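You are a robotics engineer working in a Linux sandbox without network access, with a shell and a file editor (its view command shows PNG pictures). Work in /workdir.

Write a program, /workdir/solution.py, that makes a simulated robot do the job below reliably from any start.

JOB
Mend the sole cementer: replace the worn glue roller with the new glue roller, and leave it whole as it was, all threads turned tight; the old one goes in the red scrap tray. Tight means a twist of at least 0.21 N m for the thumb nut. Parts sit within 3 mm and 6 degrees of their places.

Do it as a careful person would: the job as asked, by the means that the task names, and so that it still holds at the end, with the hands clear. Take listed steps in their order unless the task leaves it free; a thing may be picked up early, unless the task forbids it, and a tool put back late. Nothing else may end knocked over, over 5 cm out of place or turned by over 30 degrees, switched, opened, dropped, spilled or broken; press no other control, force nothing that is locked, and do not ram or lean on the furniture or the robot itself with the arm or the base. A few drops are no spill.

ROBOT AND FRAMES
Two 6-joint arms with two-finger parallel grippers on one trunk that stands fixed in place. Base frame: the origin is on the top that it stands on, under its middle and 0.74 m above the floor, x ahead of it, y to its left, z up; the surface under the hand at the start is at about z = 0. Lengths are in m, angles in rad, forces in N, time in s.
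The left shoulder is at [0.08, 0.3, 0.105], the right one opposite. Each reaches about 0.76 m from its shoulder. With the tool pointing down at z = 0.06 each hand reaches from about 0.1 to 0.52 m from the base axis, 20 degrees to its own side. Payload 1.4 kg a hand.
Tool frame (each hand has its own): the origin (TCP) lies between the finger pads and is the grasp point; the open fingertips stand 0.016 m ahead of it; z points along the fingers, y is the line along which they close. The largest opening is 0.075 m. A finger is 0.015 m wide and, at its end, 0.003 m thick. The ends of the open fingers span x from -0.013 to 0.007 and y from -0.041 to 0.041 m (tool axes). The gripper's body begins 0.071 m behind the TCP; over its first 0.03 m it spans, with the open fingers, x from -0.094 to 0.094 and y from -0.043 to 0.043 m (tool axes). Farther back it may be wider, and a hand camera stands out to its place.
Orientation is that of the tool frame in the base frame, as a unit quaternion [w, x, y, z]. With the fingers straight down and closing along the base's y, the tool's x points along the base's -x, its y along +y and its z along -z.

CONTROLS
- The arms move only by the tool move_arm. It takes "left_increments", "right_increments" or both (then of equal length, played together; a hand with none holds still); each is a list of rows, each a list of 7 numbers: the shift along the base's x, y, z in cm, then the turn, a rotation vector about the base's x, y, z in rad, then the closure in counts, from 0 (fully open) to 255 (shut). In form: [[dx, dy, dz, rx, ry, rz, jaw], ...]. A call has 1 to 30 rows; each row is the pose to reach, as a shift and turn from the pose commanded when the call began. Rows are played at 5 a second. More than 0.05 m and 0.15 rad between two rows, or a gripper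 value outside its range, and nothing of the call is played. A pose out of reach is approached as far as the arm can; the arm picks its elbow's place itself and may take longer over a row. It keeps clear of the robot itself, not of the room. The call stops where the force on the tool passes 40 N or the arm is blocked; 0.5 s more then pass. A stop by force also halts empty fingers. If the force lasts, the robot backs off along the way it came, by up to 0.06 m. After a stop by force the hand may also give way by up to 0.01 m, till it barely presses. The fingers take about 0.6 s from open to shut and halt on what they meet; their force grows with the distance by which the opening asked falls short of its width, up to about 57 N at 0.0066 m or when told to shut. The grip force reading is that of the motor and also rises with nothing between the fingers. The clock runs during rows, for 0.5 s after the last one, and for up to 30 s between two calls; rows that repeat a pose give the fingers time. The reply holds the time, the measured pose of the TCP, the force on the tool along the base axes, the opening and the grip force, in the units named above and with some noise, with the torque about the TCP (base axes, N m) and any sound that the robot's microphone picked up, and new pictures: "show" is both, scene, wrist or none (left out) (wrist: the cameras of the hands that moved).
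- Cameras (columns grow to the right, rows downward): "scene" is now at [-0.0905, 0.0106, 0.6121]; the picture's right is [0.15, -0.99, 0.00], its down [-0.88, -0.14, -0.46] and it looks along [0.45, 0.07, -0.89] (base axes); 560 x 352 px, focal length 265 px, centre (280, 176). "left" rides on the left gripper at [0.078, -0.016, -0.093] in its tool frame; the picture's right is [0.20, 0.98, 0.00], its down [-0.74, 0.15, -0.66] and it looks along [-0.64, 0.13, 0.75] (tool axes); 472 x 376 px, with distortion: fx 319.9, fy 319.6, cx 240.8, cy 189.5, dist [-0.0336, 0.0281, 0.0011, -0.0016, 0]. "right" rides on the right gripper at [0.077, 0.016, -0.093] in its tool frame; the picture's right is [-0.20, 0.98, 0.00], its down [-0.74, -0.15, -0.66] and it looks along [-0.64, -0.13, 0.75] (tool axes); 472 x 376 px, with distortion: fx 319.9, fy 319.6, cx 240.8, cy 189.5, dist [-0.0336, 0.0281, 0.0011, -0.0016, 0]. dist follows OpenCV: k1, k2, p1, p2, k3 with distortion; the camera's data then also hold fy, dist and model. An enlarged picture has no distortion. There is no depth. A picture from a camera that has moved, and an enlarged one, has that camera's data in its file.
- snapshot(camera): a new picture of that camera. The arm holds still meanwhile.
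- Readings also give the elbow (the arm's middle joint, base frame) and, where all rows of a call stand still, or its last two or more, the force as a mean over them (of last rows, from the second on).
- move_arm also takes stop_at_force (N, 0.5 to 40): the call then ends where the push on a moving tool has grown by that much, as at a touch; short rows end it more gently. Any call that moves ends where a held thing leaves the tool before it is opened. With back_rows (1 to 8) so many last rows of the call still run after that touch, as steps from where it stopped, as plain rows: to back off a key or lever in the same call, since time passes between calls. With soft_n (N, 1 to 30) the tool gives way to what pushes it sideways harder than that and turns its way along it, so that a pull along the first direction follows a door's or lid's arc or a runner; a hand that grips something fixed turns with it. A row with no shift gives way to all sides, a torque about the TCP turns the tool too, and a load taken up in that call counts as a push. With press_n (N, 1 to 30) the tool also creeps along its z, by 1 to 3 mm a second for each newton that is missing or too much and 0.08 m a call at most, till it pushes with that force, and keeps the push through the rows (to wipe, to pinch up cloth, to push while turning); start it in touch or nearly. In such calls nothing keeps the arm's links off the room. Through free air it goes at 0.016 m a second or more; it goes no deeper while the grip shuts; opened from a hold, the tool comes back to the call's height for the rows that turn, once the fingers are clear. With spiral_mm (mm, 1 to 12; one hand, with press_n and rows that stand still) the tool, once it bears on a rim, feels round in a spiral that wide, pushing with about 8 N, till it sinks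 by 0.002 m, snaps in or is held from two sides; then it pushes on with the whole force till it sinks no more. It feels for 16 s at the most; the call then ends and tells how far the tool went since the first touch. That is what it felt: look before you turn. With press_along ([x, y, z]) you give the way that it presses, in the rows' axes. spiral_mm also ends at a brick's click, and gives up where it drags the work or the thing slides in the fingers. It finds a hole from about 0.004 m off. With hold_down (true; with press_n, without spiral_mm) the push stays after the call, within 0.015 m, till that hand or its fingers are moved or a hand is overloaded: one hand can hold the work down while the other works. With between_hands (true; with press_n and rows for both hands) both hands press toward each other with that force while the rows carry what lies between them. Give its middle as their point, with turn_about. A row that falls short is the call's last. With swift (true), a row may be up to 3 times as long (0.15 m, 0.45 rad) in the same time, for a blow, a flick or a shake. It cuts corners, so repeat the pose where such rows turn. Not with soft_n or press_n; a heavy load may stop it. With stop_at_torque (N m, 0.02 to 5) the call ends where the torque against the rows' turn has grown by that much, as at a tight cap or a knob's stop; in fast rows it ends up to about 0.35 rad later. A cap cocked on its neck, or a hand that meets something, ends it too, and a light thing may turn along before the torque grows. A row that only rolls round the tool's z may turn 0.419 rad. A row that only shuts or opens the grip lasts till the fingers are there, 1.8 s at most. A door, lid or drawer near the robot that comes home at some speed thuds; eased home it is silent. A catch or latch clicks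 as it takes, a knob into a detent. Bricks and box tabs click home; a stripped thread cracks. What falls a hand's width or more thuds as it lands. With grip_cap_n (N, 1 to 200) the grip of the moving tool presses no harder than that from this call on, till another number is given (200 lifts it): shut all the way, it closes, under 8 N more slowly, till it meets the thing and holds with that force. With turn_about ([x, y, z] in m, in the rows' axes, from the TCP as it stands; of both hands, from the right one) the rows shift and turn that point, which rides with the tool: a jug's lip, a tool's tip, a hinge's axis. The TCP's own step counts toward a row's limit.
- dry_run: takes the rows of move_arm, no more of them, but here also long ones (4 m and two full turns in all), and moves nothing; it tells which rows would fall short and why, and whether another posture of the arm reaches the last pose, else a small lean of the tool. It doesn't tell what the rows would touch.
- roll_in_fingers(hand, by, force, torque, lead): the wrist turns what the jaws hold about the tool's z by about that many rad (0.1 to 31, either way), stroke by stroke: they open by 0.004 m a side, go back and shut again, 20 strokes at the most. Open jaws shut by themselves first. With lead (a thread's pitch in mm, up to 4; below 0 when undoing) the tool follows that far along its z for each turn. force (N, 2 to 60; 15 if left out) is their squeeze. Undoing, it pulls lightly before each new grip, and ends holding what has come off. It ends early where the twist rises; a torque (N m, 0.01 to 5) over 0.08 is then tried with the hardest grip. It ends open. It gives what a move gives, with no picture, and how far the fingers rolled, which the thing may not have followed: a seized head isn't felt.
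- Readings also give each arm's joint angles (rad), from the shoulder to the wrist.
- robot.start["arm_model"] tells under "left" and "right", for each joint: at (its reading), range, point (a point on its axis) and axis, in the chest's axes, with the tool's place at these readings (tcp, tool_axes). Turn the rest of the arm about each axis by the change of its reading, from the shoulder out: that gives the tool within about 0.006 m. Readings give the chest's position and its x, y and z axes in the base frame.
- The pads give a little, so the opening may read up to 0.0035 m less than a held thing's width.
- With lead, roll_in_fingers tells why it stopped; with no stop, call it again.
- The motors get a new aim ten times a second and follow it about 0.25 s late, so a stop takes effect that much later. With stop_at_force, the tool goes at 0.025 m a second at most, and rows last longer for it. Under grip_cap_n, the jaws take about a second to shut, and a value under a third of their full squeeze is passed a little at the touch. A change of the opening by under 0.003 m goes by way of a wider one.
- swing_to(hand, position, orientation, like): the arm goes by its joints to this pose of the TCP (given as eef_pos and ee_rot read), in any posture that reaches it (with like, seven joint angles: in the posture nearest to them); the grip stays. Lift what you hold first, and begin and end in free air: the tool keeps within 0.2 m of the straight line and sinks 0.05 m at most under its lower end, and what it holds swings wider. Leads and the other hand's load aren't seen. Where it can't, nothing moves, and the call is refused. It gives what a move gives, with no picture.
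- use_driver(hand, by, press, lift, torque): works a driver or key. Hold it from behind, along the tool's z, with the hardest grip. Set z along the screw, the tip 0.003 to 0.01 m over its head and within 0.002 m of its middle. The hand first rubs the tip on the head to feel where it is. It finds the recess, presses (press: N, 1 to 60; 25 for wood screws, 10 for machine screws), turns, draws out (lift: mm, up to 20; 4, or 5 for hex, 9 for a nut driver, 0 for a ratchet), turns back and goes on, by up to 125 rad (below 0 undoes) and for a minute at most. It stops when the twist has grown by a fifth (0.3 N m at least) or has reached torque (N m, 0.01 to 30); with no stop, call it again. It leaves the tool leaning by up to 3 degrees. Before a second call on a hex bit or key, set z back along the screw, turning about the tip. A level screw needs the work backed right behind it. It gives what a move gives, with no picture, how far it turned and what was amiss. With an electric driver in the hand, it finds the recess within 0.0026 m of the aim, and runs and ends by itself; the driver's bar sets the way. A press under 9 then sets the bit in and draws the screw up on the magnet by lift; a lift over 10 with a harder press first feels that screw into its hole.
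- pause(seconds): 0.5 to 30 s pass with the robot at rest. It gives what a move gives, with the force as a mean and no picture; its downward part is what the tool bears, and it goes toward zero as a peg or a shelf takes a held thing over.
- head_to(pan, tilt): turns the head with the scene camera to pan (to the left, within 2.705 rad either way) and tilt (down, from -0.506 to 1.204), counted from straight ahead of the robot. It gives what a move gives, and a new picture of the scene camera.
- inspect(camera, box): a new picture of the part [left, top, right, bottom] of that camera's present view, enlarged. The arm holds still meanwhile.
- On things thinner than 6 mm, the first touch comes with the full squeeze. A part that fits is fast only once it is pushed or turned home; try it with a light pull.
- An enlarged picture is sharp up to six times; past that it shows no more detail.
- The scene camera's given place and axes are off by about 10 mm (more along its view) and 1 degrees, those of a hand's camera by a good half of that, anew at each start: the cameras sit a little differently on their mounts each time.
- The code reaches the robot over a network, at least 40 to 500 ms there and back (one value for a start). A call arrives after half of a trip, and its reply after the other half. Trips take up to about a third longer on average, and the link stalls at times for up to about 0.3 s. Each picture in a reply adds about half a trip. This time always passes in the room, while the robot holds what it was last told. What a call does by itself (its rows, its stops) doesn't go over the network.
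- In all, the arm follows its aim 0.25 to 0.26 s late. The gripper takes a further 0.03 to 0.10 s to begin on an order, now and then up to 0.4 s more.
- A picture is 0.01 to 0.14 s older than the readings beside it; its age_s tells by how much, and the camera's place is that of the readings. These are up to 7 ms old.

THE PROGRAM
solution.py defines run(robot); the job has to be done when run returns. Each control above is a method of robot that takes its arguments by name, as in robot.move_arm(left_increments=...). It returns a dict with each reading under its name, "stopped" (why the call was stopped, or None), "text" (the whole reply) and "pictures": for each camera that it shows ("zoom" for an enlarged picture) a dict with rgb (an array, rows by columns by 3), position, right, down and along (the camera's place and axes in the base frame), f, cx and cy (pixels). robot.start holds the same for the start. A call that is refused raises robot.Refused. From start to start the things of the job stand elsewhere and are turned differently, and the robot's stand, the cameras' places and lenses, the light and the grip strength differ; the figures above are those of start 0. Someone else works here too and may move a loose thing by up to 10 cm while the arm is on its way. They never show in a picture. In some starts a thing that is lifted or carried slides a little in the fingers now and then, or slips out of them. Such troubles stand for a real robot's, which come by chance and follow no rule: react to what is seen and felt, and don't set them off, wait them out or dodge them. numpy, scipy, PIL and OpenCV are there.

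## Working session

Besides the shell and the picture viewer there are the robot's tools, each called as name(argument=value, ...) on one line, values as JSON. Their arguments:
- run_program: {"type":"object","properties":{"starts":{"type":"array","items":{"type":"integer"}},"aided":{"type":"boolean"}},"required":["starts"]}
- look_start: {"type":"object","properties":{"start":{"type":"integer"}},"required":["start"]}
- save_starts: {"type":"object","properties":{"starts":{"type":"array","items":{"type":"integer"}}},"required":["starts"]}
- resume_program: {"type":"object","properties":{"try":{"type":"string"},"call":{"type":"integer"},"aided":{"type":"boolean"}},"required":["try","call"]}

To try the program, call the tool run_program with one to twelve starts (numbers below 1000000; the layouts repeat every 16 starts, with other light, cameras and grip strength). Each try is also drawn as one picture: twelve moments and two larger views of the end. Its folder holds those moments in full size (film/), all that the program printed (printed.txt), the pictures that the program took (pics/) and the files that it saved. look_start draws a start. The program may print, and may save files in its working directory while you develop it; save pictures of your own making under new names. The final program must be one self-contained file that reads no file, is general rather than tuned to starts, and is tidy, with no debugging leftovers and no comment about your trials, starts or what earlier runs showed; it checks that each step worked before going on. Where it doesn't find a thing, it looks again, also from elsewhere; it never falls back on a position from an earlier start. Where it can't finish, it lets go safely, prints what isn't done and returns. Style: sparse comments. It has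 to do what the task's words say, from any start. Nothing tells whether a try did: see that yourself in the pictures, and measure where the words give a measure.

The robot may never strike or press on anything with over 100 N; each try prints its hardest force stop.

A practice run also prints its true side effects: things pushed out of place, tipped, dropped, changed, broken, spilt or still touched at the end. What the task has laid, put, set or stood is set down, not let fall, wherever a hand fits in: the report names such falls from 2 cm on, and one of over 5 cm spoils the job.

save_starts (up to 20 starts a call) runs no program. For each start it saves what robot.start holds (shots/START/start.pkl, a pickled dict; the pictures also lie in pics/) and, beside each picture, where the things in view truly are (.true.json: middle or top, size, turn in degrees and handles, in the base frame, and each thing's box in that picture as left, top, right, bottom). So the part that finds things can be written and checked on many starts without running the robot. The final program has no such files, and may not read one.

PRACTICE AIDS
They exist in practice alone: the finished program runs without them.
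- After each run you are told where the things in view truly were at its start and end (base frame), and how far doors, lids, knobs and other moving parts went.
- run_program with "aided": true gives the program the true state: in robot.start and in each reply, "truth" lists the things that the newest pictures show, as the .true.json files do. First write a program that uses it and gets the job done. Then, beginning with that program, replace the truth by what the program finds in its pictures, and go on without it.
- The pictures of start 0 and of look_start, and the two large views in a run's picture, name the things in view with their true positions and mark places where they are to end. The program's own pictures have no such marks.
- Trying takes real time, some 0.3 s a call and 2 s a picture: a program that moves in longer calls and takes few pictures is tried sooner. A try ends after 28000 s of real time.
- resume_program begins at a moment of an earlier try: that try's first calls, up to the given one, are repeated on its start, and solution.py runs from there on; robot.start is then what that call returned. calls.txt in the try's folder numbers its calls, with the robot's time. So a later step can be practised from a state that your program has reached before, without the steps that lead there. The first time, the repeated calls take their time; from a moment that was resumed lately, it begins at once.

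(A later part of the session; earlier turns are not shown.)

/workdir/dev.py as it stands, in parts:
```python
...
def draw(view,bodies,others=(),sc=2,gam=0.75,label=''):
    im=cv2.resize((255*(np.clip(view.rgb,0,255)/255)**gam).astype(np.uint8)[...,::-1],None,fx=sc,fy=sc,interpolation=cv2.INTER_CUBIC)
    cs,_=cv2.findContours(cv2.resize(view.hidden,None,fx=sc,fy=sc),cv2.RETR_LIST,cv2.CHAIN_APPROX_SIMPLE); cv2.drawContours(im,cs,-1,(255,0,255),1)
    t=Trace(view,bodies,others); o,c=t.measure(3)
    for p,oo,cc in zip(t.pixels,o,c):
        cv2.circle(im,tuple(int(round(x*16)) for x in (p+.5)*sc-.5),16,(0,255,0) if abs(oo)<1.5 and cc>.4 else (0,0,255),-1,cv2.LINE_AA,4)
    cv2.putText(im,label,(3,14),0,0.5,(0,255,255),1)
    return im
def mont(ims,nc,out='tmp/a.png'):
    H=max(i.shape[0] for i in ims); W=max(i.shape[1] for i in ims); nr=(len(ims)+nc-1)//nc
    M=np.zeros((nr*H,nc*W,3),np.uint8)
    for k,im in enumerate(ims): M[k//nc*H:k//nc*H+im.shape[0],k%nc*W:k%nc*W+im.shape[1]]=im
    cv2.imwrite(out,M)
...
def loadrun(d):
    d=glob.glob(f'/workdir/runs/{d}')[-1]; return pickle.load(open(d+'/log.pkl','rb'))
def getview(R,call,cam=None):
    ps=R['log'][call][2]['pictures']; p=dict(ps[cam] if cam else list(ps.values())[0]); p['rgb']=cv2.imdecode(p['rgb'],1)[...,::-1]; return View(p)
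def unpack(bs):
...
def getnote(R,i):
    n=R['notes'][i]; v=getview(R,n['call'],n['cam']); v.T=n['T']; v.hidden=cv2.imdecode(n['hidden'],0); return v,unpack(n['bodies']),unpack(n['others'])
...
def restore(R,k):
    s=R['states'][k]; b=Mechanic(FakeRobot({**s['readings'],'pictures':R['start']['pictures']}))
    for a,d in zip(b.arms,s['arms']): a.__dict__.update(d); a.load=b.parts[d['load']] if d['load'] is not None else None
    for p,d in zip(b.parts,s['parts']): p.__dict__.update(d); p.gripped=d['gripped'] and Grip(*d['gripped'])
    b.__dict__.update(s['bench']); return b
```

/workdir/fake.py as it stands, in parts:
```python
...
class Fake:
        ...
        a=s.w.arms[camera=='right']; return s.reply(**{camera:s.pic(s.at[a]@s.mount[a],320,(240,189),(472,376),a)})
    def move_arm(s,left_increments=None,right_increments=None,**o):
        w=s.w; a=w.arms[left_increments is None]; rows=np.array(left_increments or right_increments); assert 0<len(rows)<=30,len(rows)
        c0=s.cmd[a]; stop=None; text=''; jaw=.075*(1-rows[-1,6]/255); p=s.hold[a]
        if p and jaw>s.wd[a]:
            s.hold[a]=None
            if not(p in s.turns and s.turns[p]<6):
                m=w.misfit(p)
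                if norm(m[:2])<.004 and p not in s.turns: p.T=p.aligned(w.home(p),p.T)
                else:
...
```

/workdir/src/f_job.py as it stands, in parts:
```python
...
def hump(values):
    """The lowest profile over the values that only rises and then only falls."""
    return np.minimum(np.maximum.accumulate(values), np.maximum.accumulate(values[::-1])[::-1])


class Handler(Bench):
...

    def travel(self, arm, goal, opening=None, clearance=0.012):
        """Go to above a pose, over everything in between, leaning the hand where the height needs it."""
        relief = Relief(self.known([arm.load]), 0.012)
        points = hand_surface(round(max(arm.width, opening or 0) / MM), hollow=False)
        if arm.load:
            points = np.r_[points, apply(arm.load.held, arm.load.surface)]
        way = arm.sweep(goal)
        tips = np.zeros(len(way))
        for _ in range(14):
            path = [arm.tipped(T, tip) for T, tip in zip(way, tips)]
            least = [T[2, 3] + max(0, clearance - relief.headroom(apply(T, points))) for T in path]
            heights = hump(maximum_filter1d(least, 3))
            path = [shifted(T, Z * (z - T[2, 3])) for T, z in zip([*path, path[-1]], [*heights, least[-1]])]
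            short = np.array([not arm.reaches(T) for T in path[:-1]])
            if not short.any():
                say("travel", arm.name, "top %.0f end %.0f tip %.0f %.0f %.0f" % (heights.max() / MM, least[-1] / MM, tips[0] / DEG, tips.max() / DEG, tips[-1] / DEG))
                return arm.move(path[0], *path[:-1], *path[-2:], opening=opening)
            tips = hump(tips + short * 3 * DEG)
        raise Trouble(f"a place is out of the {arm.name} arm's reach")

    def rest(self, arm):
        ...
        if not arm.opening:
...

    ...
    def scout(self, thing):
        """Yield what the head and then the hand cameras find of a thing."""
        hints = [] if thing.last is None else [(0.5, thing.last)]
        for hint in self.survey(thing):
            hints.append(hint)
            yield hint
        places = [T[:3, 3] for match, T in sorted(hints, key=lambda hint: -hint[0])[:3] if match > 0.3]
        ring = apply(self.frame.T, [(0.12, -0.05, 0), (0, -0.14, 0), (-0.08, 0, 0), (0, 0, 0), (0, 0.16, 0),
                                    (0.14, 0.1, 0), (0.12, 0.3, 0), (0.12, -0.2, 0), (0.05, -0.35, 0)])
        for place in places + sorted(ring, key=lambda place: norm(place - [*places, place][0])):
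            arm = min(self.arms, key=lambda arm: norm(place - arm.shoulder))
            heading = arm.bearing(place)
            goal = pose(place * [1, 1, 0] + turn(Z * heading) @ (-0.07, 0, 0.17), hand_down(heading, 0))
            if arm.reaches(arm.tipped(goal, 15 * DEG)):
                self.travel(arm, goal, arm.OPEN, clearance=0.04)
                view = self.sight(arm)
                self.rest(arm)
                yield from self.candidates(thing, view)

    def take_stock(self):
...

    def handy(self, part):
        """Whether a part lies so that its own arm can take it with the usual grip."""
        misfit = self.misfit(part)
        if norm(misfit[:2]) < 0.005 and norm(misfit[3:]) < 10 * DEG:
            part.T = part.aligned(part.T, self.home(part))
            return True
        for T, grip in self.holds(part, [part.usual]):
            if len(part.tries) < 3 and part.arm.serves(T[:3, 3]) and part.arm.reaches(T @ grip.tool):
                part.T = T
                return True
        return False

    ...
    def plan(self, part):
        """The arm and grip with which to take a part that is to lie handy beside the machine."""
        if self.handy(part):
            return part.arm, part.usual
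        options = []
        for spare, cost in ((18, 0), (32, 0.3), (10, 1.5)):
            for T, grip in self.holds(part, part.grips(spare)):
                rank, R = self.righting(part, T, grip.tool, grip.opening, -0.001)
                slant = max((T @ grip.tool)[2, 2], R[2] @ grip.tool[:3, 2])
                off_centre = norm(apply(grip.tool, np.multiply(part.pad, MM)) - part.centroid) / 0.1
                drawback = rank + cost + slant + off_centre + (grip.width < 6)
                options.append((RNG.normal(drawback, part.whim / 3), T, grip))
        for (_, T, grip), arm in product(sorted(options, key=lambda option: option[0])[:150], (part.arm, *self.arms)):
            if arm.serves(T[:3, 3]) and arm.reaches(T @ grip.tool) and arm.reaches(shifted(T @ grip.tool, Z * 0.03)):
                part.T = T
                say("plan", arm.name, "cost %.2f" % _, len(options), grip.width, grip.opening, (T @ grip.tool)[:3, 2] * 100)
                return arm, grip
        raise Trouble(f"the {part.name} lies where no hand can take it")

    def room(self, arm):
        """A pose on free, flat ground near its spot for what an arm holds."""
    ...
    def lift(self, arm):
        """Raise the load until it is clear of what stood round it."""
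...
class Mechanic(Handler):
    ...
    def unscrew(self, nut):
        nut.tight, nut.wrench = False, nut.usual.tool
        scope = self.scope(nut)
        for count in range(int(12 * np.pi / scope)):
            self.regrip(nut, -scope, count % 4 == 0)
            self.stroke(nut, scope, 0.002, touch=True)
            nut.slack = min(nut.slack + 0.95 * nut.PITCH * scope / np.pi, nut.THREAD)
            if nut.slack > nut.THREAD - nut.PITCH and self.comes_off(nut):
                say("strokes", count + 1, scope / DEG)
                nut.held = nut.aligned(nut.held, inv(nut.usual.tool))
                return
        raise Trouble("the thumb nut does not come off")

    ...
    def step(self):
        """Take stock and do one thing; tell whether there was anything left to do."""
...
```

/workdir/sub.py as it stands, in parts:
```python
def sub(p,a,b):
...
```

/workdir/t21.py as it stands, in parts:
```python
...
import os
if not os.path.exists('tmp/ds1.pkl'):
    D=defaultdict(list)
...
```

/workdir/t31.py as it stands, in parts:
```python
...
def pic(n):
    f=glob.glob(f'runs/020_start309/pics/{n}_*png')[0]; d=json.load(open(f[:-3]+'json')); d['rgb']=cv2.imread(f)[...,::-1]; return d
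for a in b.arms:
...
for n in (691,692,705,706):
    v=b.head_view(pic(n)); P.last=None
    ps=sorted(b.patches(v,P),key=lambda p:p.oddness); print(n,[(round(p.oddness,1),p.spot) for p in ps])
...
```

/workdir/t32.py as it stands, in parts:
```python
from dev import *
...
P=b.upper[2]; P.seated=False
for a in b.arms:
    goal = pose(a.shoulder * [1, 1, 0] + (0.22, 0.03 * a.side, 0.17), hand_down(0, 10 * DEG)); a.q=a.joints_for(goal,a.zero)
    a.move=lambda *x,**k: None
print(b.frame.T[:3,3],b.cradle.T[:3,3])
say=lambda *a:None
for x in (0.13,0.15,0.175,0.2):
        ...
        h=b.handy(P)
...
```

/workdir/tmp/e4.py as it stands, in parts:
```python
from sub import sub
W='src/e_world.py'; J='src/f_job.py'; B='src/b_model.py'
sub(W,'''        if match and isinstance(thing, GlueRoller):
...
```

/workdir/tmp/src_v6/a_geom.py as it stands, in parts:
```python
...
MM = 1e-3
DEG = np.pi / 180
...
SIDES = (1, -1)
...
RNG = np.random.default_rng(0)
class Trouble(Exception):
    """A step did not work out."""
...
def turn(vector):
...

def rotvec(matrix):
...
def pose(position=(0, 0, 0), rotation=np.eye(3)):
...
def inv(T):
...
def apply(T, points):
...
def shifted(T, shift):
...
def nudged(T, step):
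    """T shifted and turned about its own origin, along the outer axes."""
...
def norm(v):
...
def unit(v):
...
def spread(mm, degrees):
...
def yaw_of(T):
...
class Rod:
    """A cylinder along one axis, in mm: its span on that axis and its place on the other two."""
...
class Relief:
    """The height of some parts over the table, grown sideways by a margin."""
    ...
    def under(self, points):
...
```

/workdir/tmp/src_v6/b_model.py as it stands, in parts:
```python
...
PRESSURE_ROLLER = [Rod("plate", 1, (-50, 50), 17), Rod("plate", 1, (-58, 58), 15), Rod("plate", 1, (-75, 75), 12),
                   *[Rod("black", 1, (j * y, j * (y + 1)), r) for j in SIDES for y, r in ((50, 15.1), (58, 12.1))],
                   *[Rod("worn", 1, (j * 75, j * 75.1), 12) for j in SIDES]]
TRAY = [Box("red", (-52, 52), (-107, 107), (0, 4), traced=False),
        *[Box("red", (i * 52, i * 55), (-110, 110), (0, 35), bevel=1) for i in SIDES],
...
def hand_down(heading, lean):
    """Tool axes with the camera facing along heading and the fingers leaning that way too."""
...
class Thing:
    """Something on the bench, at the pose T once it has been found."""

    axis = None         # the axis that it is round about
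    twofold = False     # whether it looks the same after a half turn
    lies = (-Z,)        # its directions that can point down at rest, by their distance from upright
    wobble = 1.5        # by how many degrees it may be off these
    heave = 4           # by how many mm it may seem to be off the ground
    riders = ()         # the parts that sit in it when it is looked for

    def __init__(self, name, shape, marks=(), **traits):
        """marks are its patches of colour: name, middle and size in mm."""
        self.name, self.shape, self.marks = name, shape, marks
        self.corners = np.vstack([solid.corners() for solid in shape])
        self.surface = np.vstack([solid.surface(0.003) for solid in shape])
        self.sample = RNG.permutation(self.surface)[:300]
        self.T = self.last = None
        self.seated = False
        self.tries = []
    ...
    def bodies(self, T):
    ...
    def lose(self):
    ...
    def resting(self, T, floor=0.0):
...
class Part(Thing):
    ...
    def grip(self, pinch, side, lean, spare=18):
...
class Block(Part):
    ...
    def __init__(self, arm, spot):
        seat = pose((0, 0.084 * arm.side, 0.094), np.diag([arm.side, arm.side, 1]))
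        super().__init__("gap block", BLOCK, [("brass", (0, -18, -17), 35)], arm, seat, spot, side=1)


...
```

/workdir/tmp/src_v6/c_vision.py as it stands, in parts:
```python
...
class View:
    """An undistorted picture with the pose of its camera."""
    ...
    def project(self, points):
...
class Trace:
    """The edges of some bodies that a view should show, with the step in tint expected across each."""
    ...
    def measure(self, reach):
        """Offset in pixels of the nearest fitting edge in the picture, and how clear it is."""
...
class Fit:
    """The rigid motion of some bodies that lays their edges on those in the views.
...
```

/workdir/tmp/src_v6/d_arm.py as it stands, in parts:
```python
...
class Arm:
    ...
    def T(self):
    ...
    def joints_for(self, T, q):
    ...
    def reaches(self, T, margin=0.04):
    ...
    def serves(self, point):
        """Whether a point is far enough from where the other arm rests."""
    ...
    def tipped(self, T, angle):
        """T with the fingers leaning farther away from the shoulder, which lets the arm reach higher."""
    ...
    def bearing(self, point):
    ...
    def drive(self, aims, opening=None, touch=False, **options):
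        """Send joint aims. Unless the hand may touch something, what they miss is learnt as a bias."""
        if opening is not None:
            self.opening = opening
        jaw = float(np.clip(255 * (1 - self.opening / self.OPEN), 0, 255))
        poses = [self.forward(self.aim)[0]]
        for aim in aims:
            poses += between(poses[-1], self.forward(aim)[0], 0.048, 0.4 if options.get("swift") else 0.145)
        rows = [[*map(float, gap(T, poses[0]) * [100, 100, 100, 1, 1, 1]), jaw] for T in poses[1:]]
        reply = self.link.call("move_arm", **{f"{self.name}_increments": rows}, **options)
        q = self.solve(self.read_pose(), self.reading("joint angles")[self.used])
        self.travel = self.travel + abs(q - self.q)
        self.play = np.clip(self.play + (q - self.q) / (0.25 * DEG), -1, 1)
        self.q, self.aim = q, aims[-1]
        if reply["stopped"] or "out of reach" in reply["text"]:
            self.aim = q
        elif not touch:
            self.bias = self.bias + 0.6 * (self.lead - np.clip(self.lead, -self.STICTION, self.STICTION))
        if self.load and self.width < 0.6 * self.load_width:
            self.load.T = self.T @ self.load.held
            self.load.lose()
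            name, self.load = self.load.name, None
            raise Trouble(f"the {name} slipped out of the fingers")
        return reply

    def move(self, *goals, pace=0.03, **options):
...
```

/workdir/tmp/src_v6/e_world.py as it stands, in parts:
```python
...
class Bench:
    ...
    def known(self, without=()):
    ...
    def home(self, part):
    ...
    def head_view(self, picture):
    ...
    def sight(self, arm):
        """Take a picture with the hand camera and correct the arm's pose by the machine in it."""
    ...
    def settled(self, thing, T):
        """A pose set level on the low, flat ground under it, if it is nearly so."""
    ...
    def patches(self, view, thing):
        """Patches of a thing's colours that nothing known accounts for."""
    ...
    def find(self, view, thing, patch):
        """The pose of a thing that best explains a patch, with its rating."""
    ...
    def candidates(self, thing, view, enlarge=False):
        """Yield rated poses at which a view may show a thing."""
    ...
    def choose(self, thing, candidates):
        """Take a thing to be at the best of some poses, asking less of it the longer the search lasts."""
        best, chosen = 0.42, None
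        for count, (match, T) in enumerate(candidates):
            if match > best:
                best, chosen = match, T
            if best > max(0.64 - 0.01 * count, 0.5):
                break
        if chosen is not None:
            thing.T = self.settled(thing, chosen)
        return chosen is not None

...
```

```bash
cd /workdir && cat > /tmp/e.py <<'EOF'
from sub import sub
f='src/f_job.py'
sub(f,'''    def travel(self, arm, goal, opening=None, clearance=0.012):
        """Go to above a pose, over everything in between, leaning the hand where the height needs it."""
''','''    def route(self, arm, goal, opening=None, clearance=0.012):
        """Poses up to above a goal, over everything in between, leaning the hand where the height needs it."""
''')
sub(f,'''                say("travel", arm.name, "top %.0f end %.0f tip %.0f %.0f %.0f" % (heights.max() / MM, least[-1] / MM, tips[0] / DEG, tips.max() / DEG, tips[-1] / DEG))
                return arm.move(path[0], *path[:-1], *path[-2:], opening=opening)
            tips = hump(tips + short * 3 * DEG)
        raise Trouble(f"a place is out of the {arm.name} arm's reach")
''','''                return [path[0], *path[:-1], *path[-2:]]
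            tips = hump(tips + short * 3 * DEG)
        return []

    def travel(self, arm, goal, opening=None, clearance=0.012):
        path = self.route(arm, goal, opening, clearance)
        if not path:
            raise Trouble(f"a place is out of the {arm.name} arm's reach")
        say("travel", arm.name, "top %.0f end %.0f" % (max(T[2, 3] for T in path) / MM, path[-1][2, 3] / MM))
        arm.move(*path, opening=opening)
''')
sub(f,'''    def handy(self, part):
''','''    def can_take(self, arm, T, grip):
        tool = T @ grip.tool
        return arm.serves(T[:3, 3]) and arm.reaches(tool) and bool(self.route(arm, tool, grip.opening * MM, 0.03))

    def handy(self, part):
''')
sub(f,'''            if len(part.tries) < 3 and part.arm.serves(T[:3, 3]) and part.arm.reaches(T @ grip.tool):''','''            if len(part.tries) < 3 and self.can_take(part.arm, T, grip):''')
sub(f,'''            if arm.serves(T[:3, 3]) and arm.reaches(T @ grip.tool) and arm.reaches(shifted(T @ grip.tool, Z * 0.03)):''','''            if self.can_take(arm, T, grip):''')
EOF
python3 /tmp/e.py; OMP_NUM_THREADS=1 python3 t32.py | grep -v '^travel' | paste -s | sed 's/ok [0-9.]*/&\n/g; s/reach [0-9.]*/&\n/g; s/take it [0-9.]*/&\n/g' & OMP_NUM_THREADS=1 python3 t21.py pressure; wait; grep -h -A1 "find .*" runs/019*/log.txt | head -0; cat story.py
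```

```text
pressure roller   hand n=40 true p0/10/50 [0.35 0.51 0.65] count 118 step 0.3 | false p50/90/100 [0.2  0.33 0.39]
pressure roller   head n=40 true p0/10/50 [0.58 0.66 0.71] count 120 step 0.2 | false p50/90/100 [0.22 0.32 0.34]
[0.19 0.08 0.  ] [ 0.29 -0.2   0.  ]	plan right cost -0.97 338 34 52 [-25.88   0.   -96.59]	0.13 -0.2 0 False travel ok 2.9
	plan right cost -0.94 268 34 52 [-11.7  -32.14 -93.97]	0.13 -0.2 -20 False travel ok 2.6
	plan right cost -1.00 426 34 52 [  2.39  -6.55 -99.76]	0.13 -0.2 20 False travel ok 2.9
	plan right cost -0.82 100 34 52 [-25.88   0.   -96.59]	0.13 -0.24 0 False travel ok 13.7
	plan right cost -0.81 126 34 52 [-20.1  -55.23 -80.9 ]	0.13 -0.24 -20 False travel ok 2.5
	plan right cost -0.81 48 34 52 [-21.88 -15.39 -96.36]	0.13 -0.24 20 False travel ok 11.5
	plan right cost -0.66 40 34 52 [-25.82  -6.98 -96.36]	0.13 -0.265 0 False travel ok 6.9
	plan right cost -0.62 48 34 52 [-21.98 -60.4  -76.6 ]	0.13 -0.265 -20 False travel ok 1.6
	0.13 -0.265 20 False the pressure roller lies where no hand can take it 6.5
	plan right cost -1.00 730 34 52 [   0.    0. -100.]	0.15 -0.2 0 False travel ok 1.7
	plan right cost -0.96 360 34 52 [-26.65   2.28 -96.36]	0.15 -0.2 -20 False travel ok 1.6
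	0.15 -0.2 20 True travel ok 0.2
	plan right cost -0.99 507 34 52 [ -0.   -13.92 -99.03]	0.15 -0.24 0 False travel ok 4.1
	plan right cost -0.97 256 34 52 [-24.32   8.85 -96.59]	0.15 -0.24 -20 False travel ok 1.6
	plan right cost -0.97 410 34 52 [-24.32  -8.85 -96.59]	0.15 -0.24 20 False travel ok 4.3
	plan right cost -0.94 370 34 52 [-25.32 -20.79 -94.48]	0.15 -0.265 0 False travel ok 10.0
	plan right cost -0.96 144 34 52 [-26.65   2.28 -96.36]	0.15 -0.265 -20 False travel ok 2.7
	plan right cost -0.79 218 34 52 [-16.68 -28.2  -94.48]	0.15 -0.265 20 False travel ok 33.0
	0.175 -0.2 0 True travel ok 0.2
	plan right cost -1.00 616 34 52 [   0.    0. -100.]	0.175 -0.2 -20 False travel ok 1.6
	0.175 -0.2 20 True travel ok 0.2
	0.175 -0.24 0 True travel ok 0.2
	plan right cost -1.00 616 34 52 [   0.    0. -100.]	0.175 -0.24 -20 False travel ok 1.5
	0.175 -0.24 20 True travel ok 0.2
	plan right cost -1.00 1142 34 52 [   0.    0. -100.]	0.175 -0.265 0 False travel ok 4.3
	plan right cost -1.00 568 34 52 [   0.    0. -100.]	0.175 -0.265 -20 False travel ok 1.6
	plan right cost -1.00 1446 34 52 [   0.    0. -100.]	0.175 -0.265 20 False travel ok 3.3
	0.2 -0.2 0 True travel ok 0.2
	0.2 -0.2 -20 True travel ok 0.2
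	0.2 -0.2 20 True travel ok 0.2
	0.2 -0.24 0 True travel ok 0.2
	0.2 -0.24 -20 True travel ok 0.2
	0.2 -0.24 20 True travel ok 0.2
	0.2 -0.265 0 True travel ok 0.2
	0.2 -0.265 -20 True travel ok 0.2
	0.2 -0.265 20 True travel ok 0.2

# story.py RUN... : short account of a run
import sys,glob,re
for g in sys.argv[1:]:
  for d in sorted(glob.glob('runs/'+g+'*')):
    out=[]
    short=lambda s:s.replace('the ','').replace('thumb ','').replace(' glue roller','').replace('gap ','').replace('bridge ','').replace(' roller','').replace(' is not where it was',' gone').replace(' out of fingers','').strip()
    for l in open(d+'/log.txt'):
        m=re.search(r'===== round (\d+)',l)
        if m: r=m[1]
        if '-----' in l and 'bearings' not in l: out.append(r+':'+short(l.split('-----')[1]))
        if 'TROUBLE' in l and 'slipped' not in l or 'TROUBLE' in l and 'DROP' not in out[-1]: out.append('!'+short(l.split('TROUBLE')[1])[:60])
        if ' DROP ' in l: out.append('DROP@'+str([round(float(x)) for x in l.split('[')[2].split(']')[0].split()]).replace(' ',''))
        if 'Traceback' in l: out.append('CRASH')
        if ' real ' in l: out.append(l.split(']')[1].strip())
    s=' '.join(out); print(d[5:],s[:1000],'...'+s[-30:] if len(s)>1000 else '')
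```

```bash
cd /workdir && cat > t33.py <<'EOF'
# moves of resting parts between rounds, from the saved states
from dev import *
for d in sorted(glob.glob('runs/01[6789]*')):
    try: R=pickle.load(open(d+'/log.pkl','rb'))
    except Exception: continue
    S=R['states']; ks=sorted(S); last={}
    L=open(d+'/log.txt').read()
    names=['frame','cradle','leaflet','stand','tray','worn','new','blockR','blockL','pressure','plate','nutL','nutR']
    if len(S[ks[0]]['parts'])!=13: print(d,'skip',len(S[ks[0]]['parts'])); continue
    for k in ks:
        for n,p in zip(names,S[k]['parts']):
            if p['T'] is None: continue
            h=None if p.get('held') is None else p['held'].tobytes()
            if n in last and last[n][1]==h and norm((p['T']-last[n][0])[:2,3])>.02:
                print(d[5:],k,n,last[n][0][:3,3]/MM,'by',(p['T']-last[n][0])[:3,3]/MM,'yaw %.0f'%((yaw_of(p['T']@inv(last[n][0])))/DEG))
            last[n]=(p['T'],h)
EOF
OMP_NUM_THREADS=1 python3 t33.py 2>&1 | grep -v skip
```

```text
Traceback (most recent call last):
  File "/workdir/t33.py", line 9, in <module>
IndexError: list index out of range
```

```bash
cd /workdir && sed -i "s/    if len(S\[ks\[0\]\]/    if not ks: continue\n    if len(S[ks[0]]/" t33.py && OMP_NUM_THREADS=1 python3 t33.py 2>&1 | grep -v skip
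```

```text
017_start115 11 pressure [ 183.05 -153.25    6.04] by [  7.32 -20.02   0.3 ] yaw -1
018_start201 9 nutR [358.83 -73.03   7.5 ] by [ 23.15 -10.41   0.28] yaw -0
018_start210 5 nutR [158.76 -14.68 141.23] by [-46.99  36.42  -2.66] yaw 3
018_start210 13 nutR [113.62  23.02 138.58] by [ -0.48 128.64 -20.29] yaw 133
018_start211 10 tray [283.48 374.59  -0.94] by [ -2.25 -28.14  -5.16] yaw -1
018_start211 11 tray [281.23 346.45  -6.11] by [-0.14 29.81  2.05] yaw 0
019_start217 9 tray [225.09 400.76  -0.01] by [-5.17 37.88  0.23] yaw -5
019_start218 6 pressure [397.38 -75.5   32.62] by [ 37.69 193.3  -15.31] yaw 2
019_start218 7 pressure [435.07 117.79  17.31] by [ -10.5  -181.8    -0.31] yaw 2
019_start218 8 pressure [424.57 -64.    17.  ] by [-221.73   14.08   55.66] yaw 13
019_start219 10 new [ 268.37 -202.62   65.22] by [-171.19  103.97  -19.9 ] yaw 0
019_start219 12 new [ 97.19 -98.65  45.33] by [-34.64   3.66 -21.15] yaw 7
019_start222 40 plate [277.58  62.06  33.51] by [-163.78   30.53   46.31] yaw 0
019_start222 41 plate [113.79  92.59  79.82] by [165.88 -30.54 -53.82] yaw -0
```

```bash
cd /workdir && cat > t33.py <<'EOF'
# true moves of parts while no hand holds anything
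from dev import *
for d in sorted(glob.glob('runs/01[6789]*')):
    try: R=pickle.load(open(d+'/log.pkl','rb'))
    except Exception: continue
    last={}
    for i,(name,k,r) in enumerate(R['log']):
        if name=='move_arm':
            rows=k.get('left_increments') or k.get('right_increments')
            if rows[-1][6]>250: last={}
        ts=[t for t in r.get('truth',[]) if 'centre' in t] if r.get('pictures') else []
        for n in {t['name'] for t in ts}:
            now=[t for t in ts if t['name']==n]
            if n in('thumb nut','gap block') and len(now)<2: continue
            for t in now:
                if n in last:
                    ds=[norm(np.subtract(t['centre'],o['centre'])) for o in last[n]]
                    if min(ds)>.015:
                        o=max(last[n],key=lambda o:min(norm(np.subtract(u['centre'],o['centre'])) for u in now))
                        print(d[5:],i,n,np.array(o['centre'])/MM,'by',np.subtract(t['centre'],o['centre'])/MM,'yaw',o['yaw'],t['yaw'])
            last[n]=now
EOF
OMP_NUM_THREADS=1 python3 t33.py 2>&1; python3 story.py 016 017 018 019 | grep -o '^[^ ]*\|[0-9]*:[a-z]* [a-z]* ![a-z ]*gone' | paste -s | sed 's/\t01/\n01/g' | grep gone
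```

```text
017_start119 669 thumb nut [348. -78.   8.] by [-12. -54.   0.] yaw -32.0 -32.0
018_start202 445 gap block [347.  99.  30.] by [44. 46.  0.] yaw 90.0 100.0
018_start203 1155 thumb nut [343. -77.   8.] by [48. 88.  0.] yaw 23.0 20.0
019_start212 448 gap block [ 346. -167.   30.] by [ -4. -50.   0.] yaw -90.0 -91.0
019_start213 537 gap block [316. 262.  30.] by [21. 58.  0.] yaw 90.0 90.0
019_start216 577 gap block [359. 109.  30.] by [12. 60.  0.] yaw 90.0 85.0
019_start217 635 pressure roller [ 178. -166.   17.] by [  9. -78.   0.] yaw -91.0 -85.0
019_start221 489 gap block [359. 110.  30.] by [17. 66.  0.] yaw 90.0 93.0
017_start119	15:fit nut !nut gone
018_start202	11:fit block !block gone
018_start203	24:fit nut !nut gone
018_start206	9:park worn !worn gone	10:park worn !worn gone	11:park worn !worn gone	12:park worn !worn gone	13:park worn !worn gone
018_start207	15:park nut !nut gone	16:park nut !nut gone	17:park nut !nut gone	18:park nut !nut gone	19:park nut !nut gone
018_start210	8:park nut !nut gone	9:park nut !nut gone	10:park nut !nut gone	11:park nut !nut gone	13:park nut !nut gone
019_start213	10:fit block !block gone
019_start215	11:fit pressure !pressure gone
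019_start216	11:fit block !block gone
019_start217	8:park worn !worn gone	14:fit pressure !pressure gone
019_start218	17:park nut !nut gone
019_start221	10:fit block !block gone
019_start222	6:park block !block gone
019_start223	5:park block !block gone	6:park block !block gone
```

```bash
cd /workdir && cat > t34.py <<'EOF'
from dev import *
import json
D=pickle.load(open('tmp/ds1.pkl','rb'))
R=loadrun('019_start212'); b=restore(R,max(R['states']))
for p in b.loose: p.lose()
b.cradle.T=None; P=b.upper[2]; P.last=None
def pic(n,run='020_start309'):
    f=glob.glob(f'runs/{run}/pics/{n}_*png')[0]; d=json.load(open(f[:-3]+'json')); d['rgb']=cv2.imread(f)[...,::-1]; return d
E=[]
for n in (691,692,705,706):
    v=View(pic(n)); ps=sorted(b.patches(v,P),key=lambda p:p.oddness+norm(p.spot[:2]-(.18,-.26))*10); m,T=b.find(v,P,ps[0]); E.append((v,T,b.bodies([P])))
def load(k):
    out=[]
    for R in D['pressure roller',k]:
        v,B,O=getnote(R,0); out.append((v,B[0][1],O))
    return out
S=dict(far=E,hand=load('hand'),head=load('head'))
def base(c='plate'): return [Rod(c, 1, (-50, 50), 17), Rod(c, 1, (-58, 58), 15), Rod(c, 1, (-75, 75), 12)]
def rings(tr=True,c='black',w=1): return [Rod(c, 1, (j * y, j * (y + w)), r,traced=tr) for j in SIDES for y, r in ((50, 15.1), (58, 12.1))]
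def caps(c='worn',tr=True): return [Rod(c, 1, (j * 75, j * 75.1), 12,traced=tr) for j in SIDES]
def faces(c='worn'): return [Rod(c, 1, (j * y, j * (y+.1)), r,traced=False) for j in SIDES for y,r in ((50,16.9),(58,14.9),(75,11.9))]
V=dict(now=PRESSURE_ROLLER,untr=base()+rings(False)+caps(tr=False),capuntr=base()+rings()+caps(tr=False),faces=base()+faces(),facesb=base()+faces('black'),steel=base('steel')+faces(),bare=base())
def job(k):
    s='%-8s'%k
    for name,items in S.items():
        a=[]
        for v,T,O in items:
            B=[(V[k],T)]; f=Fit([v],B,pose(T[:3,3]),spread(2,2),O)
            if f.size<12: continue
            sh=np.r_[unit(RNG.normal(size=2))*.05,0]; g=Fit([v],[(x,shifted(t,sh)) for x,t in B],pose(T[:3,3]+sh),spread([7,7,3],[3,3,9]),O)
            a.append([f.match,f.size,norm(f.step[:3])/MM,g.match if g.size>12 else 0])
        a=np.array(a); s+=' | %s %s step %.1f/%.1f false %s'%(name,np.percentile(a[:,0],[0,10,50]),np.median(a[:,2]),a[:,2].max(),np.percentile(a[:,3],[90,100]))
    return s
from multiprocessing import Pool
cv2.setNumThreads(1)
print('\n'.join(Pool(2).map(job,list(V),1)))
EOF
time OMP_NUM_THREADS=1 python3 t34.py 2>&1
```

```text
now      | far [0.31 0.32 0.45] step 0.3/0.7 false [0.2  0.23] | hand [0.45 0.5  0.65] step 0.3/3.9 false [0.28 0.36] | head [0.59 0.66 0.7 ] step 0.2/1.6 false [0.34 0.43]
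untr     | far [0.31 0.32 0.47] step 0.3/0.7 false [0.36 0.38] | hand [0.45 0.5  0.62] step 0.3/2.3 false [0.34 0.36] | head [0.61 0.68 0.74] step 0.2/1.7 false [0.36 0.4 ]
capuntr  | far [0.31 0.32 0.46] step 0.3/0.7 false [0.32 0.34] | hand [0.46 0.49 0.64] step 0.3/3.9 false [0.33 0.39] | head [0.59 0.68 0.71] step 0.2/1.6 false [0.35 0.44]
faces    | far [0.31 0.32 0.47] step 0.3/0.7 false [0.36 0.38] | hand [0.44 0.54 0.69] step 0.3/2.1 false [0.41 0.51] | head [0.58 0.64 0.76] step 0.2/1.3 false [0.36 0.41]
facesb   | far [0.31 0.32 0.47] step 0.4/0.9 false [0.28 0.33] | hand [0.44 0.56 0.68] step 0.3/2.8 false [0.38 0.52] | head [0.55 0.66 0.75] step 0.2/1.0 false [0.37 0.46]
steel    | far [0.31 0.32 0.47] step 0.3/0.7 false [0.27 0.32] | hand [0.44 0.54 0.67] step 0.3/2.1 false [0.34 0.49] | head [0.56 0.62 0.73] step 0.2/0.5 false [0.33 0.4 ]
bare     | far [0.31 0.32 0.46] step 0.4/0.8 false [0.35 0.38] | hand [0.41 0.5  0.59] step 0.3/2.2 false [0.36 0.42] | head [0.58 0.63 0.69] step 0.2/0.6 false [0.32 0.43]
real	2m25.145s
user	3m45.293s
sys	0m3.769s
```

```bash
cd /workdir && cat > t35.py <<'EOF'
exec(open('t34.py').read().split('def load')[0])
ims=[]
for v,T,O in E[1:3]:
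    c=v.project(T[:3,3]).astype(int)*3
    for B in (P.bodies(T),P.bodies(shifted(T,X))):
        im=draw(v,B,O,sc=3,gam=.6); ims.append(im[max(0,c[1]-300):c[1]+300,c[0]-480:c[0]+480])
    t=Trace(v,P.bodies(T),O); o,cl=t.measure(3); print(T[:3,3],rotvec(T[:3,:3])/DEG)
    for s in np.unique(t.solid): m=t.solid==s; print(s,m.sum(),t.weight[m].sum().round(1),np.average(cl[m],weights=t.weight[m]).round(2),np.average(abs(o[m])<1.5,weights=t.weight[m]).round(2))
mont(ims,2)
EOF
OMP_NUM_THREADS=1 python3 t35.py 2>&1
```

```text
[ 0.18 -0.26  0.01] [1.32 0.25 2.22]
0 86 67.7 0.86 0.94
1 34 12.8 0.72 0.68
2 39 26.4 0.91 0.96
3 22 8.3 0.54 0.6
4 18 7.3 0.52 0.67
7 26 9.6 0.63 0.46
[ 0.15 -0.38  0.02] [ 0.98  0.38 43.27]
0 16 11.0 0.44 0.4
1 5 3.1 0.95 0.82
2 5 3.3 0.75 0.57
```

View /workdir/tmp/a.png

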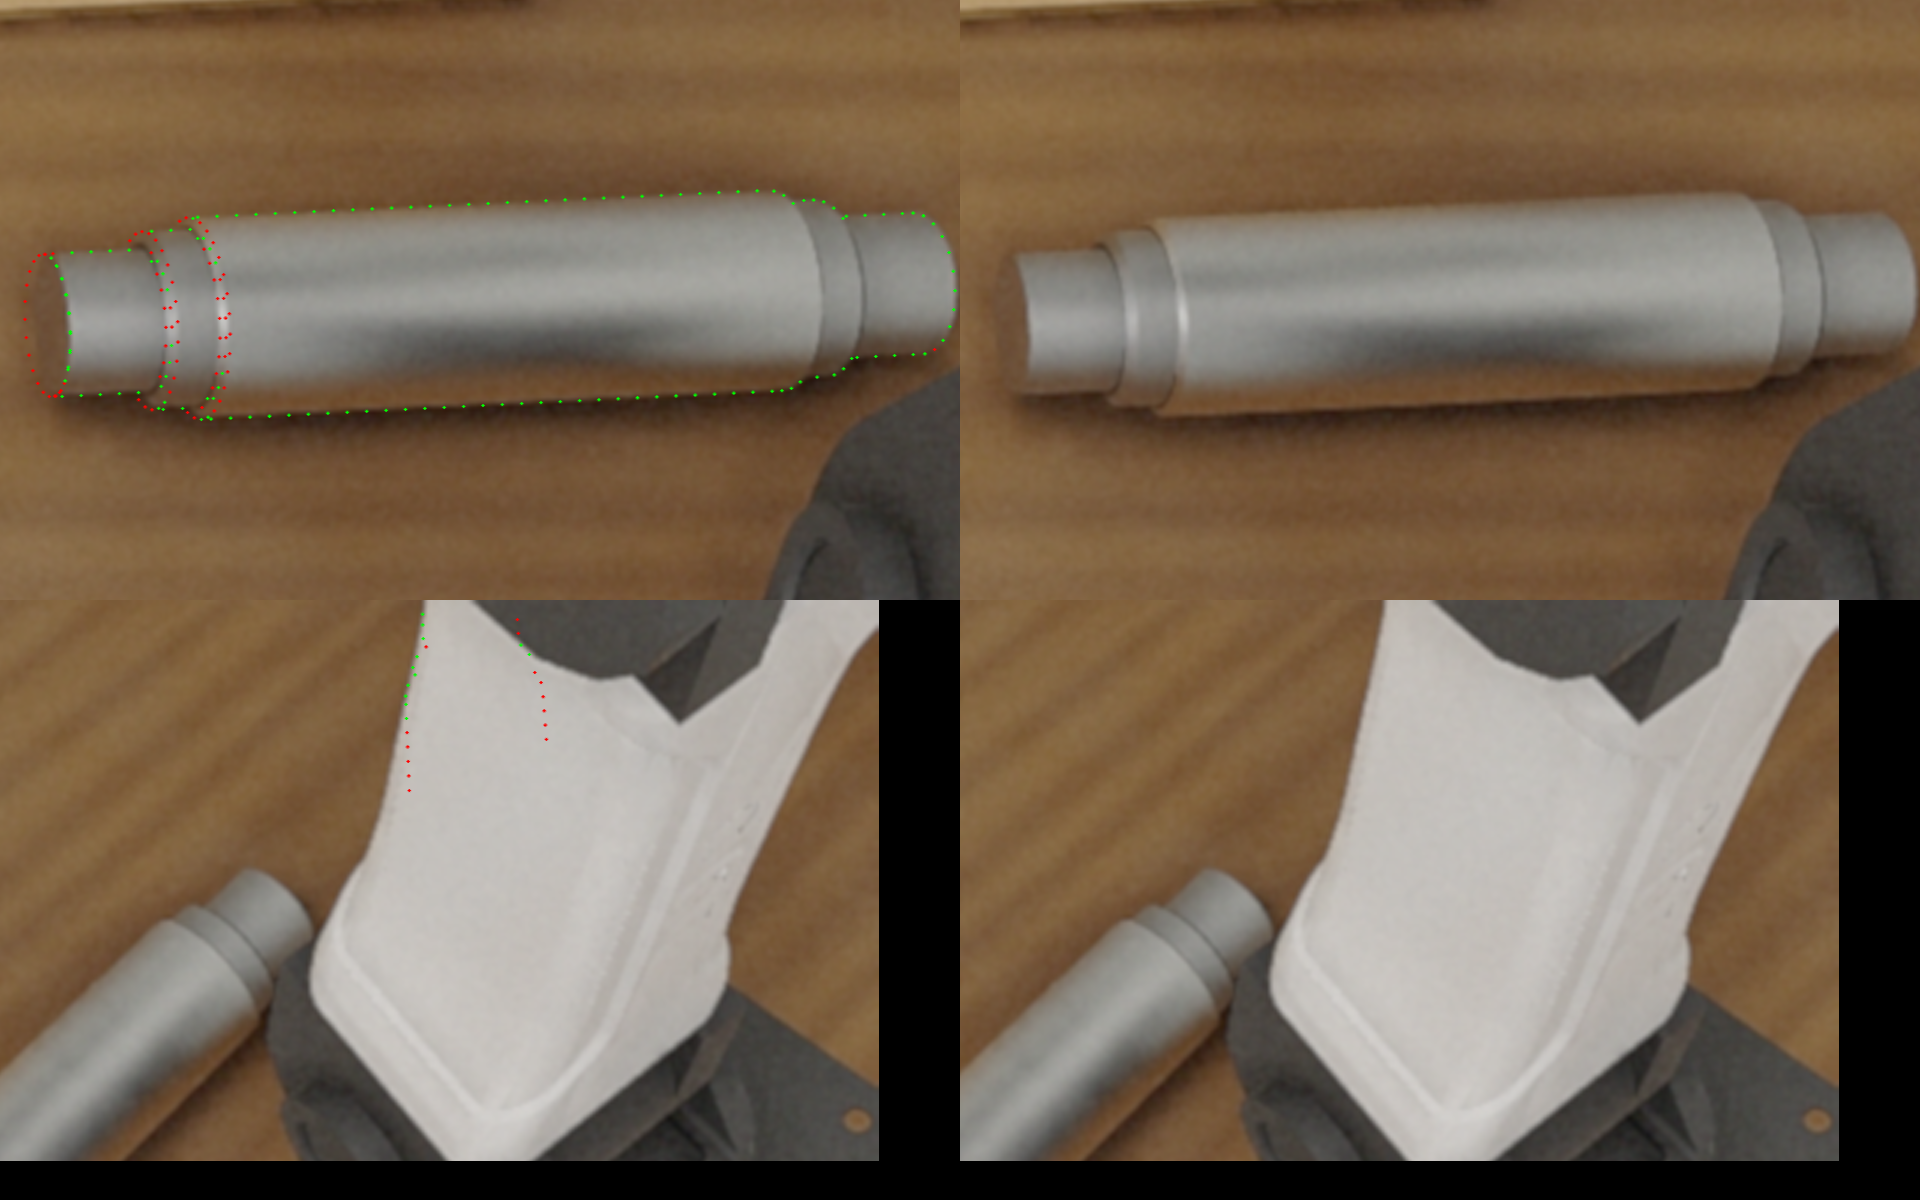

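```bash
cd /workdir && python3 - <<'EOF'
s=open('t34.py').read()
s=s.replace("E=[]\n","""for a in b.arms:
    goal = pose(a.shoulder * [1, 1, 0] + (0.22, 0.03 * a.side, 0.17), hand_down(0, 10 * DEG)); a.q=a.joints_for(goal,a.zero)
b.link.readings['right_elbow']=b.link.readings['left_elbow']*np.array([1,-1,1])
E=[]\n""").replace("v=View(pic(n))","v=b.head_view(pic(n))")
i=s.index('V=dict'); j=s.index('\n',i)
s=s[:i]+"""COLOURS.update(g1=(165,162,157),g2=(140,137,132),g3=(118,115,110))
def st(a,b,c): return [Rod(a, 1, (-50, 50), 17), Rod(b, 1, (-58, 58), 15), Rod(c, 1, (-75, 75), 12)]
V=dict(now=PRESSURE_ROLLER,untr=base()+rings(False)+caps(tr=False),faces=base()+faces(),g=st('g1','g2','g3')+faces(),gcap=st('g1','g2','g3')+caps(tr=False),pcap=st('plate','g1','g2')+caps(tr=False),pring=st('plate','g1','g2')+rings(False)+caps(tr=False),pfaces=st('plate','g1','g2')+faces())"""+s[j:]
open('t34.py','w').write(s)
EOF
time OMP_NUM_THREADS=1 python3 t34.py 2>&1
```

```text
now      | far [0.4  0.4  0.45] step 0.3/0.5 false [0.23 0.24] | hand [0.44 0.51 0.65] step 0.3/3.9 false [0.29 0.36] | head [0.58 0.66 0.71] step 0.2/1.6 false [0.36 0.45]
untr     | far [0.43 0.43 0.48] step 0.3/0.6 false [0.19 0.19] | hand [0.33 0.49 0.62] step 0.3/3.3 false [0.32 0.39] | head [0.61 0.68 0.74] step 0.2/1.7 false [0.36 0.43]
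faces    | far [0.46 0.47 0.49] step 0.3/0.8 false [0.19 0.2 ] | hand [0.44 0.55 0.68] step 0.3/2.3 false [0.35 0.42] | head [0.58 0.62 0.76] step 0.2/1.3 false [0.37 0.45]
g        | far [0.4  0.4  0.47] step 0.4/0.6 false [0.24 0.28] | hand [0.41 0.52 0.65] step 0.3/2.1 false [0.34 0.44] | head [0.57 0.66 0.73] step 0.3/1.6 false [0.29 0.38]
gcap     | far [0.41 0.41 0.48] step 0.4/0.6 false [0.21 0.21] | hand [0.42 0.47 0.59] step 0.3/2.3 false [0.29 0.34] | head [0.58 0.67 0.73] step 0.2/1.6 false [0.31 0.42]
pcap     | far [0.41 0.42 0.49] step 0.4/0.6 false [0.22 0.22] | hand [0.42 0.48 0.6 ] step 0.3/2.3 false [0.31 0.46] | head [0.59 0.68 0.74] step 0.2/1.6 false [0.32 0.36]
pring    | far [0.39 0.39 0.48] step 0.4/0.6 false [0.15 0.16] | hand [0.4  0.48 0.6 ] step 0.3/2.3 false [0.28 0.39] | head [0.6  0.68 0.73] step 0.3/1.7 false [0.31 0.37]
pfaces   | far [0.4  0.41 0.48] step 0.4/0.9 false [0.22 0.23] | hand [0.41 0.53 0.66] step 0.3/2.3 false [0.33 0.49] | head [0.58 0.68 0.74] step 0.2/1.6 false [0.31 0.35]
real	2m24.873s
user	3m58.756s
sys	0m4.845s
```

```bash
cd /workdir && cat > /tmp/e.py <<'EOF'
from sub import sub
sub('src/b_model.py','''                   *[Rod("black", 1, (j * y, j * (y + 1)), r) for j in SIDES for y, r in ((50, 15.1), (58, 12.1))],
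                   *[Rod("worn", 1, (j * 75, j * 75.1), 12) for j in SIDES]]
''','''                   *[Rod("worn", 1, (j * y, j * (y + 0.1)), radius, traced=False)   # its faces mirror the table
                     for j in SIDES for y, radius in ((50, 16.9), (58, 14.9), (75, 11.9))]]
''')
sub('src/b_model.py','''    riders = ()         # the parts that sit in it when it is looked for
''','''    riders = ()         # the parts that sit in it when it is looked for
    proof = 0.42        # the least rating at which it counts as found
''')
sub('src/e_world.py','best, chosen = 0.42, None','best, chosen = thing.proof, None')
sub('src/e_world.py','''        if chosen is not None:
            thing.T = self.settled(thing, chosen)
''','''        if chosen is None:
            thing.proof = max(thing.proof - 0.04, 0.3)
        else:
            thing.T = self.settled(thing, chosen)
''')
sub('src/f_job.py','''            heading = arm.bearing(place)
            goal = pose(place * [1, 1, 0] + turn(Z * heading) @ (-0.07, 0, 0.17), hand_down(heading, 0))
            if arm.reaches(arm.tipped(goal, 15 * DEG)):
                self.travel(arm, goal, arm.OPEN, clearance=0.04)
                view = self.sight(arm)
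                self.rest(arm)
                yield from self.candidates(thing, view)
''','''            for heading in arm.bearing(place) - arm.side * np.array([0, 50, 100, 140]) * DEG:
                goal = pose(place * [1, 1, 0] + turn(Z * heading) @ (-0.07, 0, 0.17), hand_down(heading, 0))
                if arm.reaches(arm.tipped(goal, 15 * DEG)) and self.route(arm, goal, arm.OPEN, 0.04):
                    self.travel(arm, goal, arm.OPEN, 0.04)
                    view = self.sight(arm)
                    self.rest(arm)
                    yield from self.candidates(thing, view)
                    break
''')
EOF
python3 /tmp/e.py; cat > t36.py <<'EOF'
# Monte Carlo: someone moves a parked part; can it be looked at, taken and brought on?
from dev import *
import dev
dev.say=lambda *a:None
R=loadrun('019_start212')
L=open(glob.glob('runs/019_start212')[0]+'/log.txt').read()
k0=[k for k,s in R['states'].items() if not any(p['seated'] for p in s['parts']) and all(p['T'] is not None for p in s['parts'])][0]
def job(seed):
    rng=np.random.default_rng(seed); b=restore(pickle.loads(pickle.dumps(dict(states={k0:R['states'][k0]},start=R['start']))),k0)
    for a in b.arms:
        goal = pose(a.shoulder * [1, 1, 0] + (0.22, 0.03 * a.side, 0.17), hand_down(0, 10 * DEG)); a.q=a.joints_for(goal,a.zero); a.load=None
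        a.move=lambda *x,a=a,**k: setattr(a,'q',a.joints_for(x[-1],a.zero))
    order=[b.new,*b.upper]; i=seed%7; P=order[i]; P.tries=[]; P.handled=1
    for p in order[:i]: p.T=b.home(p); p.seated=True
    T0=P.T; rel=Relief(b.known([P]),0.004)
    for _ in range(200):
        s=np.r_[unit(rng.normal(size=2))*rng.uniform(.05,.1),0,0,0,rng.uniform(-12,12)*DEG]; T=nudged(T0,s); g=rel.under(apply(T,P.surface))
        if np.ptp(g)<.003: P.T=P.resting(T,g.max()); break
    else: return f'{P.name} no place'
    out=f'{P.name} {P.T[:2,3]/MM}'
    place=P.T[:3,3]; arm = min(b.arms, key=lambda arm: norm(place - arm.shoulder)); ok=[]
    for aside in (0,50,100,140):
        heading=arm.bearing(place)-arm.side*aside*DEG; goal = pose(place * [1, 1, 0] + turn(Z * heading) @ (-0.07, 0, 0.17), hand_down(heading, 0))
        if arm.reaches(arm.tipped(goal, 15 * DEG)) and b.route(arm, goal, arm.OPEN, 0.04): ok.append(aside); break
    out+=f' look {ok}'
    try:
        for n in range(4):
            h=b.handy(P); arm,g=b.plan(P); q0=arm.q
            b.travel(arm,P.T@g.tool,g.opening*MM,0.03); b.travel(arm,P.T@g.tool,g.opening*MM,0.012); arm.move(P.T@g.tool); P.held=inv(g.tool); P.gripped=g; arm.load=P
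            b.link.readings[arm.name+'_width']=g.width*MM
            b.lift(arm); b.known()
            if h: b.travel(arm,b.home(P)@inv(P.held)); return out+' fit'
            T=b.room(arm); b.travel(arm,T@inv(P.held)); arm.move(T@inv(P.held)); P.T=T; arm.load=None; b.link.readings[arm.name+'_width']=g.opening*MM; arm.opening=1; b.travel(arm,arm.T); b.rest(arm); out+=' park'
        return out+' LOOP'
    except Trouble as e: return out+' FAIL '+str(e)
from multiprocessing import Pool
cv2.setNumThreads(1)
res=Pool(2).map(job,range(int(sys.argv[1])),1)
print(Counter(r.split(' [')[0]+r.split(']')[-1] for r in res)); print('\n'.join(sorted(r for r in res if 'FAIL' in r or 'LOOP' in r or 'look [0]' not in r and 'no place' not in r)))
EOF
time OMP_NUM_THREADS=1 python3 t36.py 280
```

```text
Counter({'gap block fit': 63, 'thumb nut fit': 61, 'bridge plate no placebridge plate no place': 40, 'pressure roller fit': 23, 'new glue roller fit': 21, 'thumb nut park fit': 19, 'pressure roller park fit': 17, 'new glue roller park fit': 17, 'gap block park fit': 17, "new glue roller FAIL a place is out of the right arm's reach": 1, 'new glue roller FAIL the new glue roller lies where no hand can take it': 1})
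new glue roller [ 237.55 -250.98] look [50] park fit
new glue roller [ 238.38 -281.11] look [50] fit
new glue roller [ 241.31 -264.18] look [50] FAIL a place is out of the right arm's reach
new glue roller [ 241.82 -190.3 ] look [0] FAIL the new glue roller lies where no hand can take it
new glue roller [ 242.27 -245.54] look [50] park fit
new glue roller [ 242.84 -280.59] look [50] park fit
new glue roller [ 244.74 -286.92] look [50] park fit
pressure roller [ 116.55 -154.96] look [100] park fit
pressure roller [ 127.84 -158.99] look [100] park fit
pressure roller [ 130.34 -187.55] look [] park fit
pressure roller [ 130.48 -173.21] look [100] park fit
pressure roller [ 139.48 -206.75] look [] park fit
pressure roller [ 139.64 -233.35] look [] park fit
pressure roller [ 144.88 -226.8 ] look [] park fit
pressure roller [ 145.18 -235.08] look [] park fit
pressure roller [ 146.69 -203.98] look [] park fit
pressure roller [ 147.94 -170.17] look [100] park fit
pressure roller [ 152.86 -186.02] look [100] fit
pressure roller [ 154.52 -205.1 ] look [] fit
pressure roller [ 157.87 -239.41] look [] park fit
pressure roller [ 163.11 -240.41] look [] park fit
pressure roller [ 164.8  -238.94] look [] park fit
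pressure roller [ 165.06 -223.49] look [] fit
pressure roller [ 179.76 -208.12] look [100] fit
pressure roller [ 187.41 -243.35] look [] fit
pressure roller [ 188.77 -205.22] look [100] fit
pressure roller [ 190.52 -216.84] look [100] fit
pressure roller [ 198.49 -211.56] look [100] fit
pressure roller [ 199.29 -250.63] look [100] fit
pressure roller [ 209.99 -224.25] look [100] fit
pressure roller [ 213.52 -224.03] look [100] fit
pressure roller [ 221.75 -220.11] look [50] fit
pressure roller [ 230.67 -224.75] look [50] fit
pressure roller [ 232.89 -224.17] look [50] fit
pressure roller [ 236.42 -226.82] look [50] fit
real	2m30.069s
user	4m42.286s
sys	0m0.959s
```

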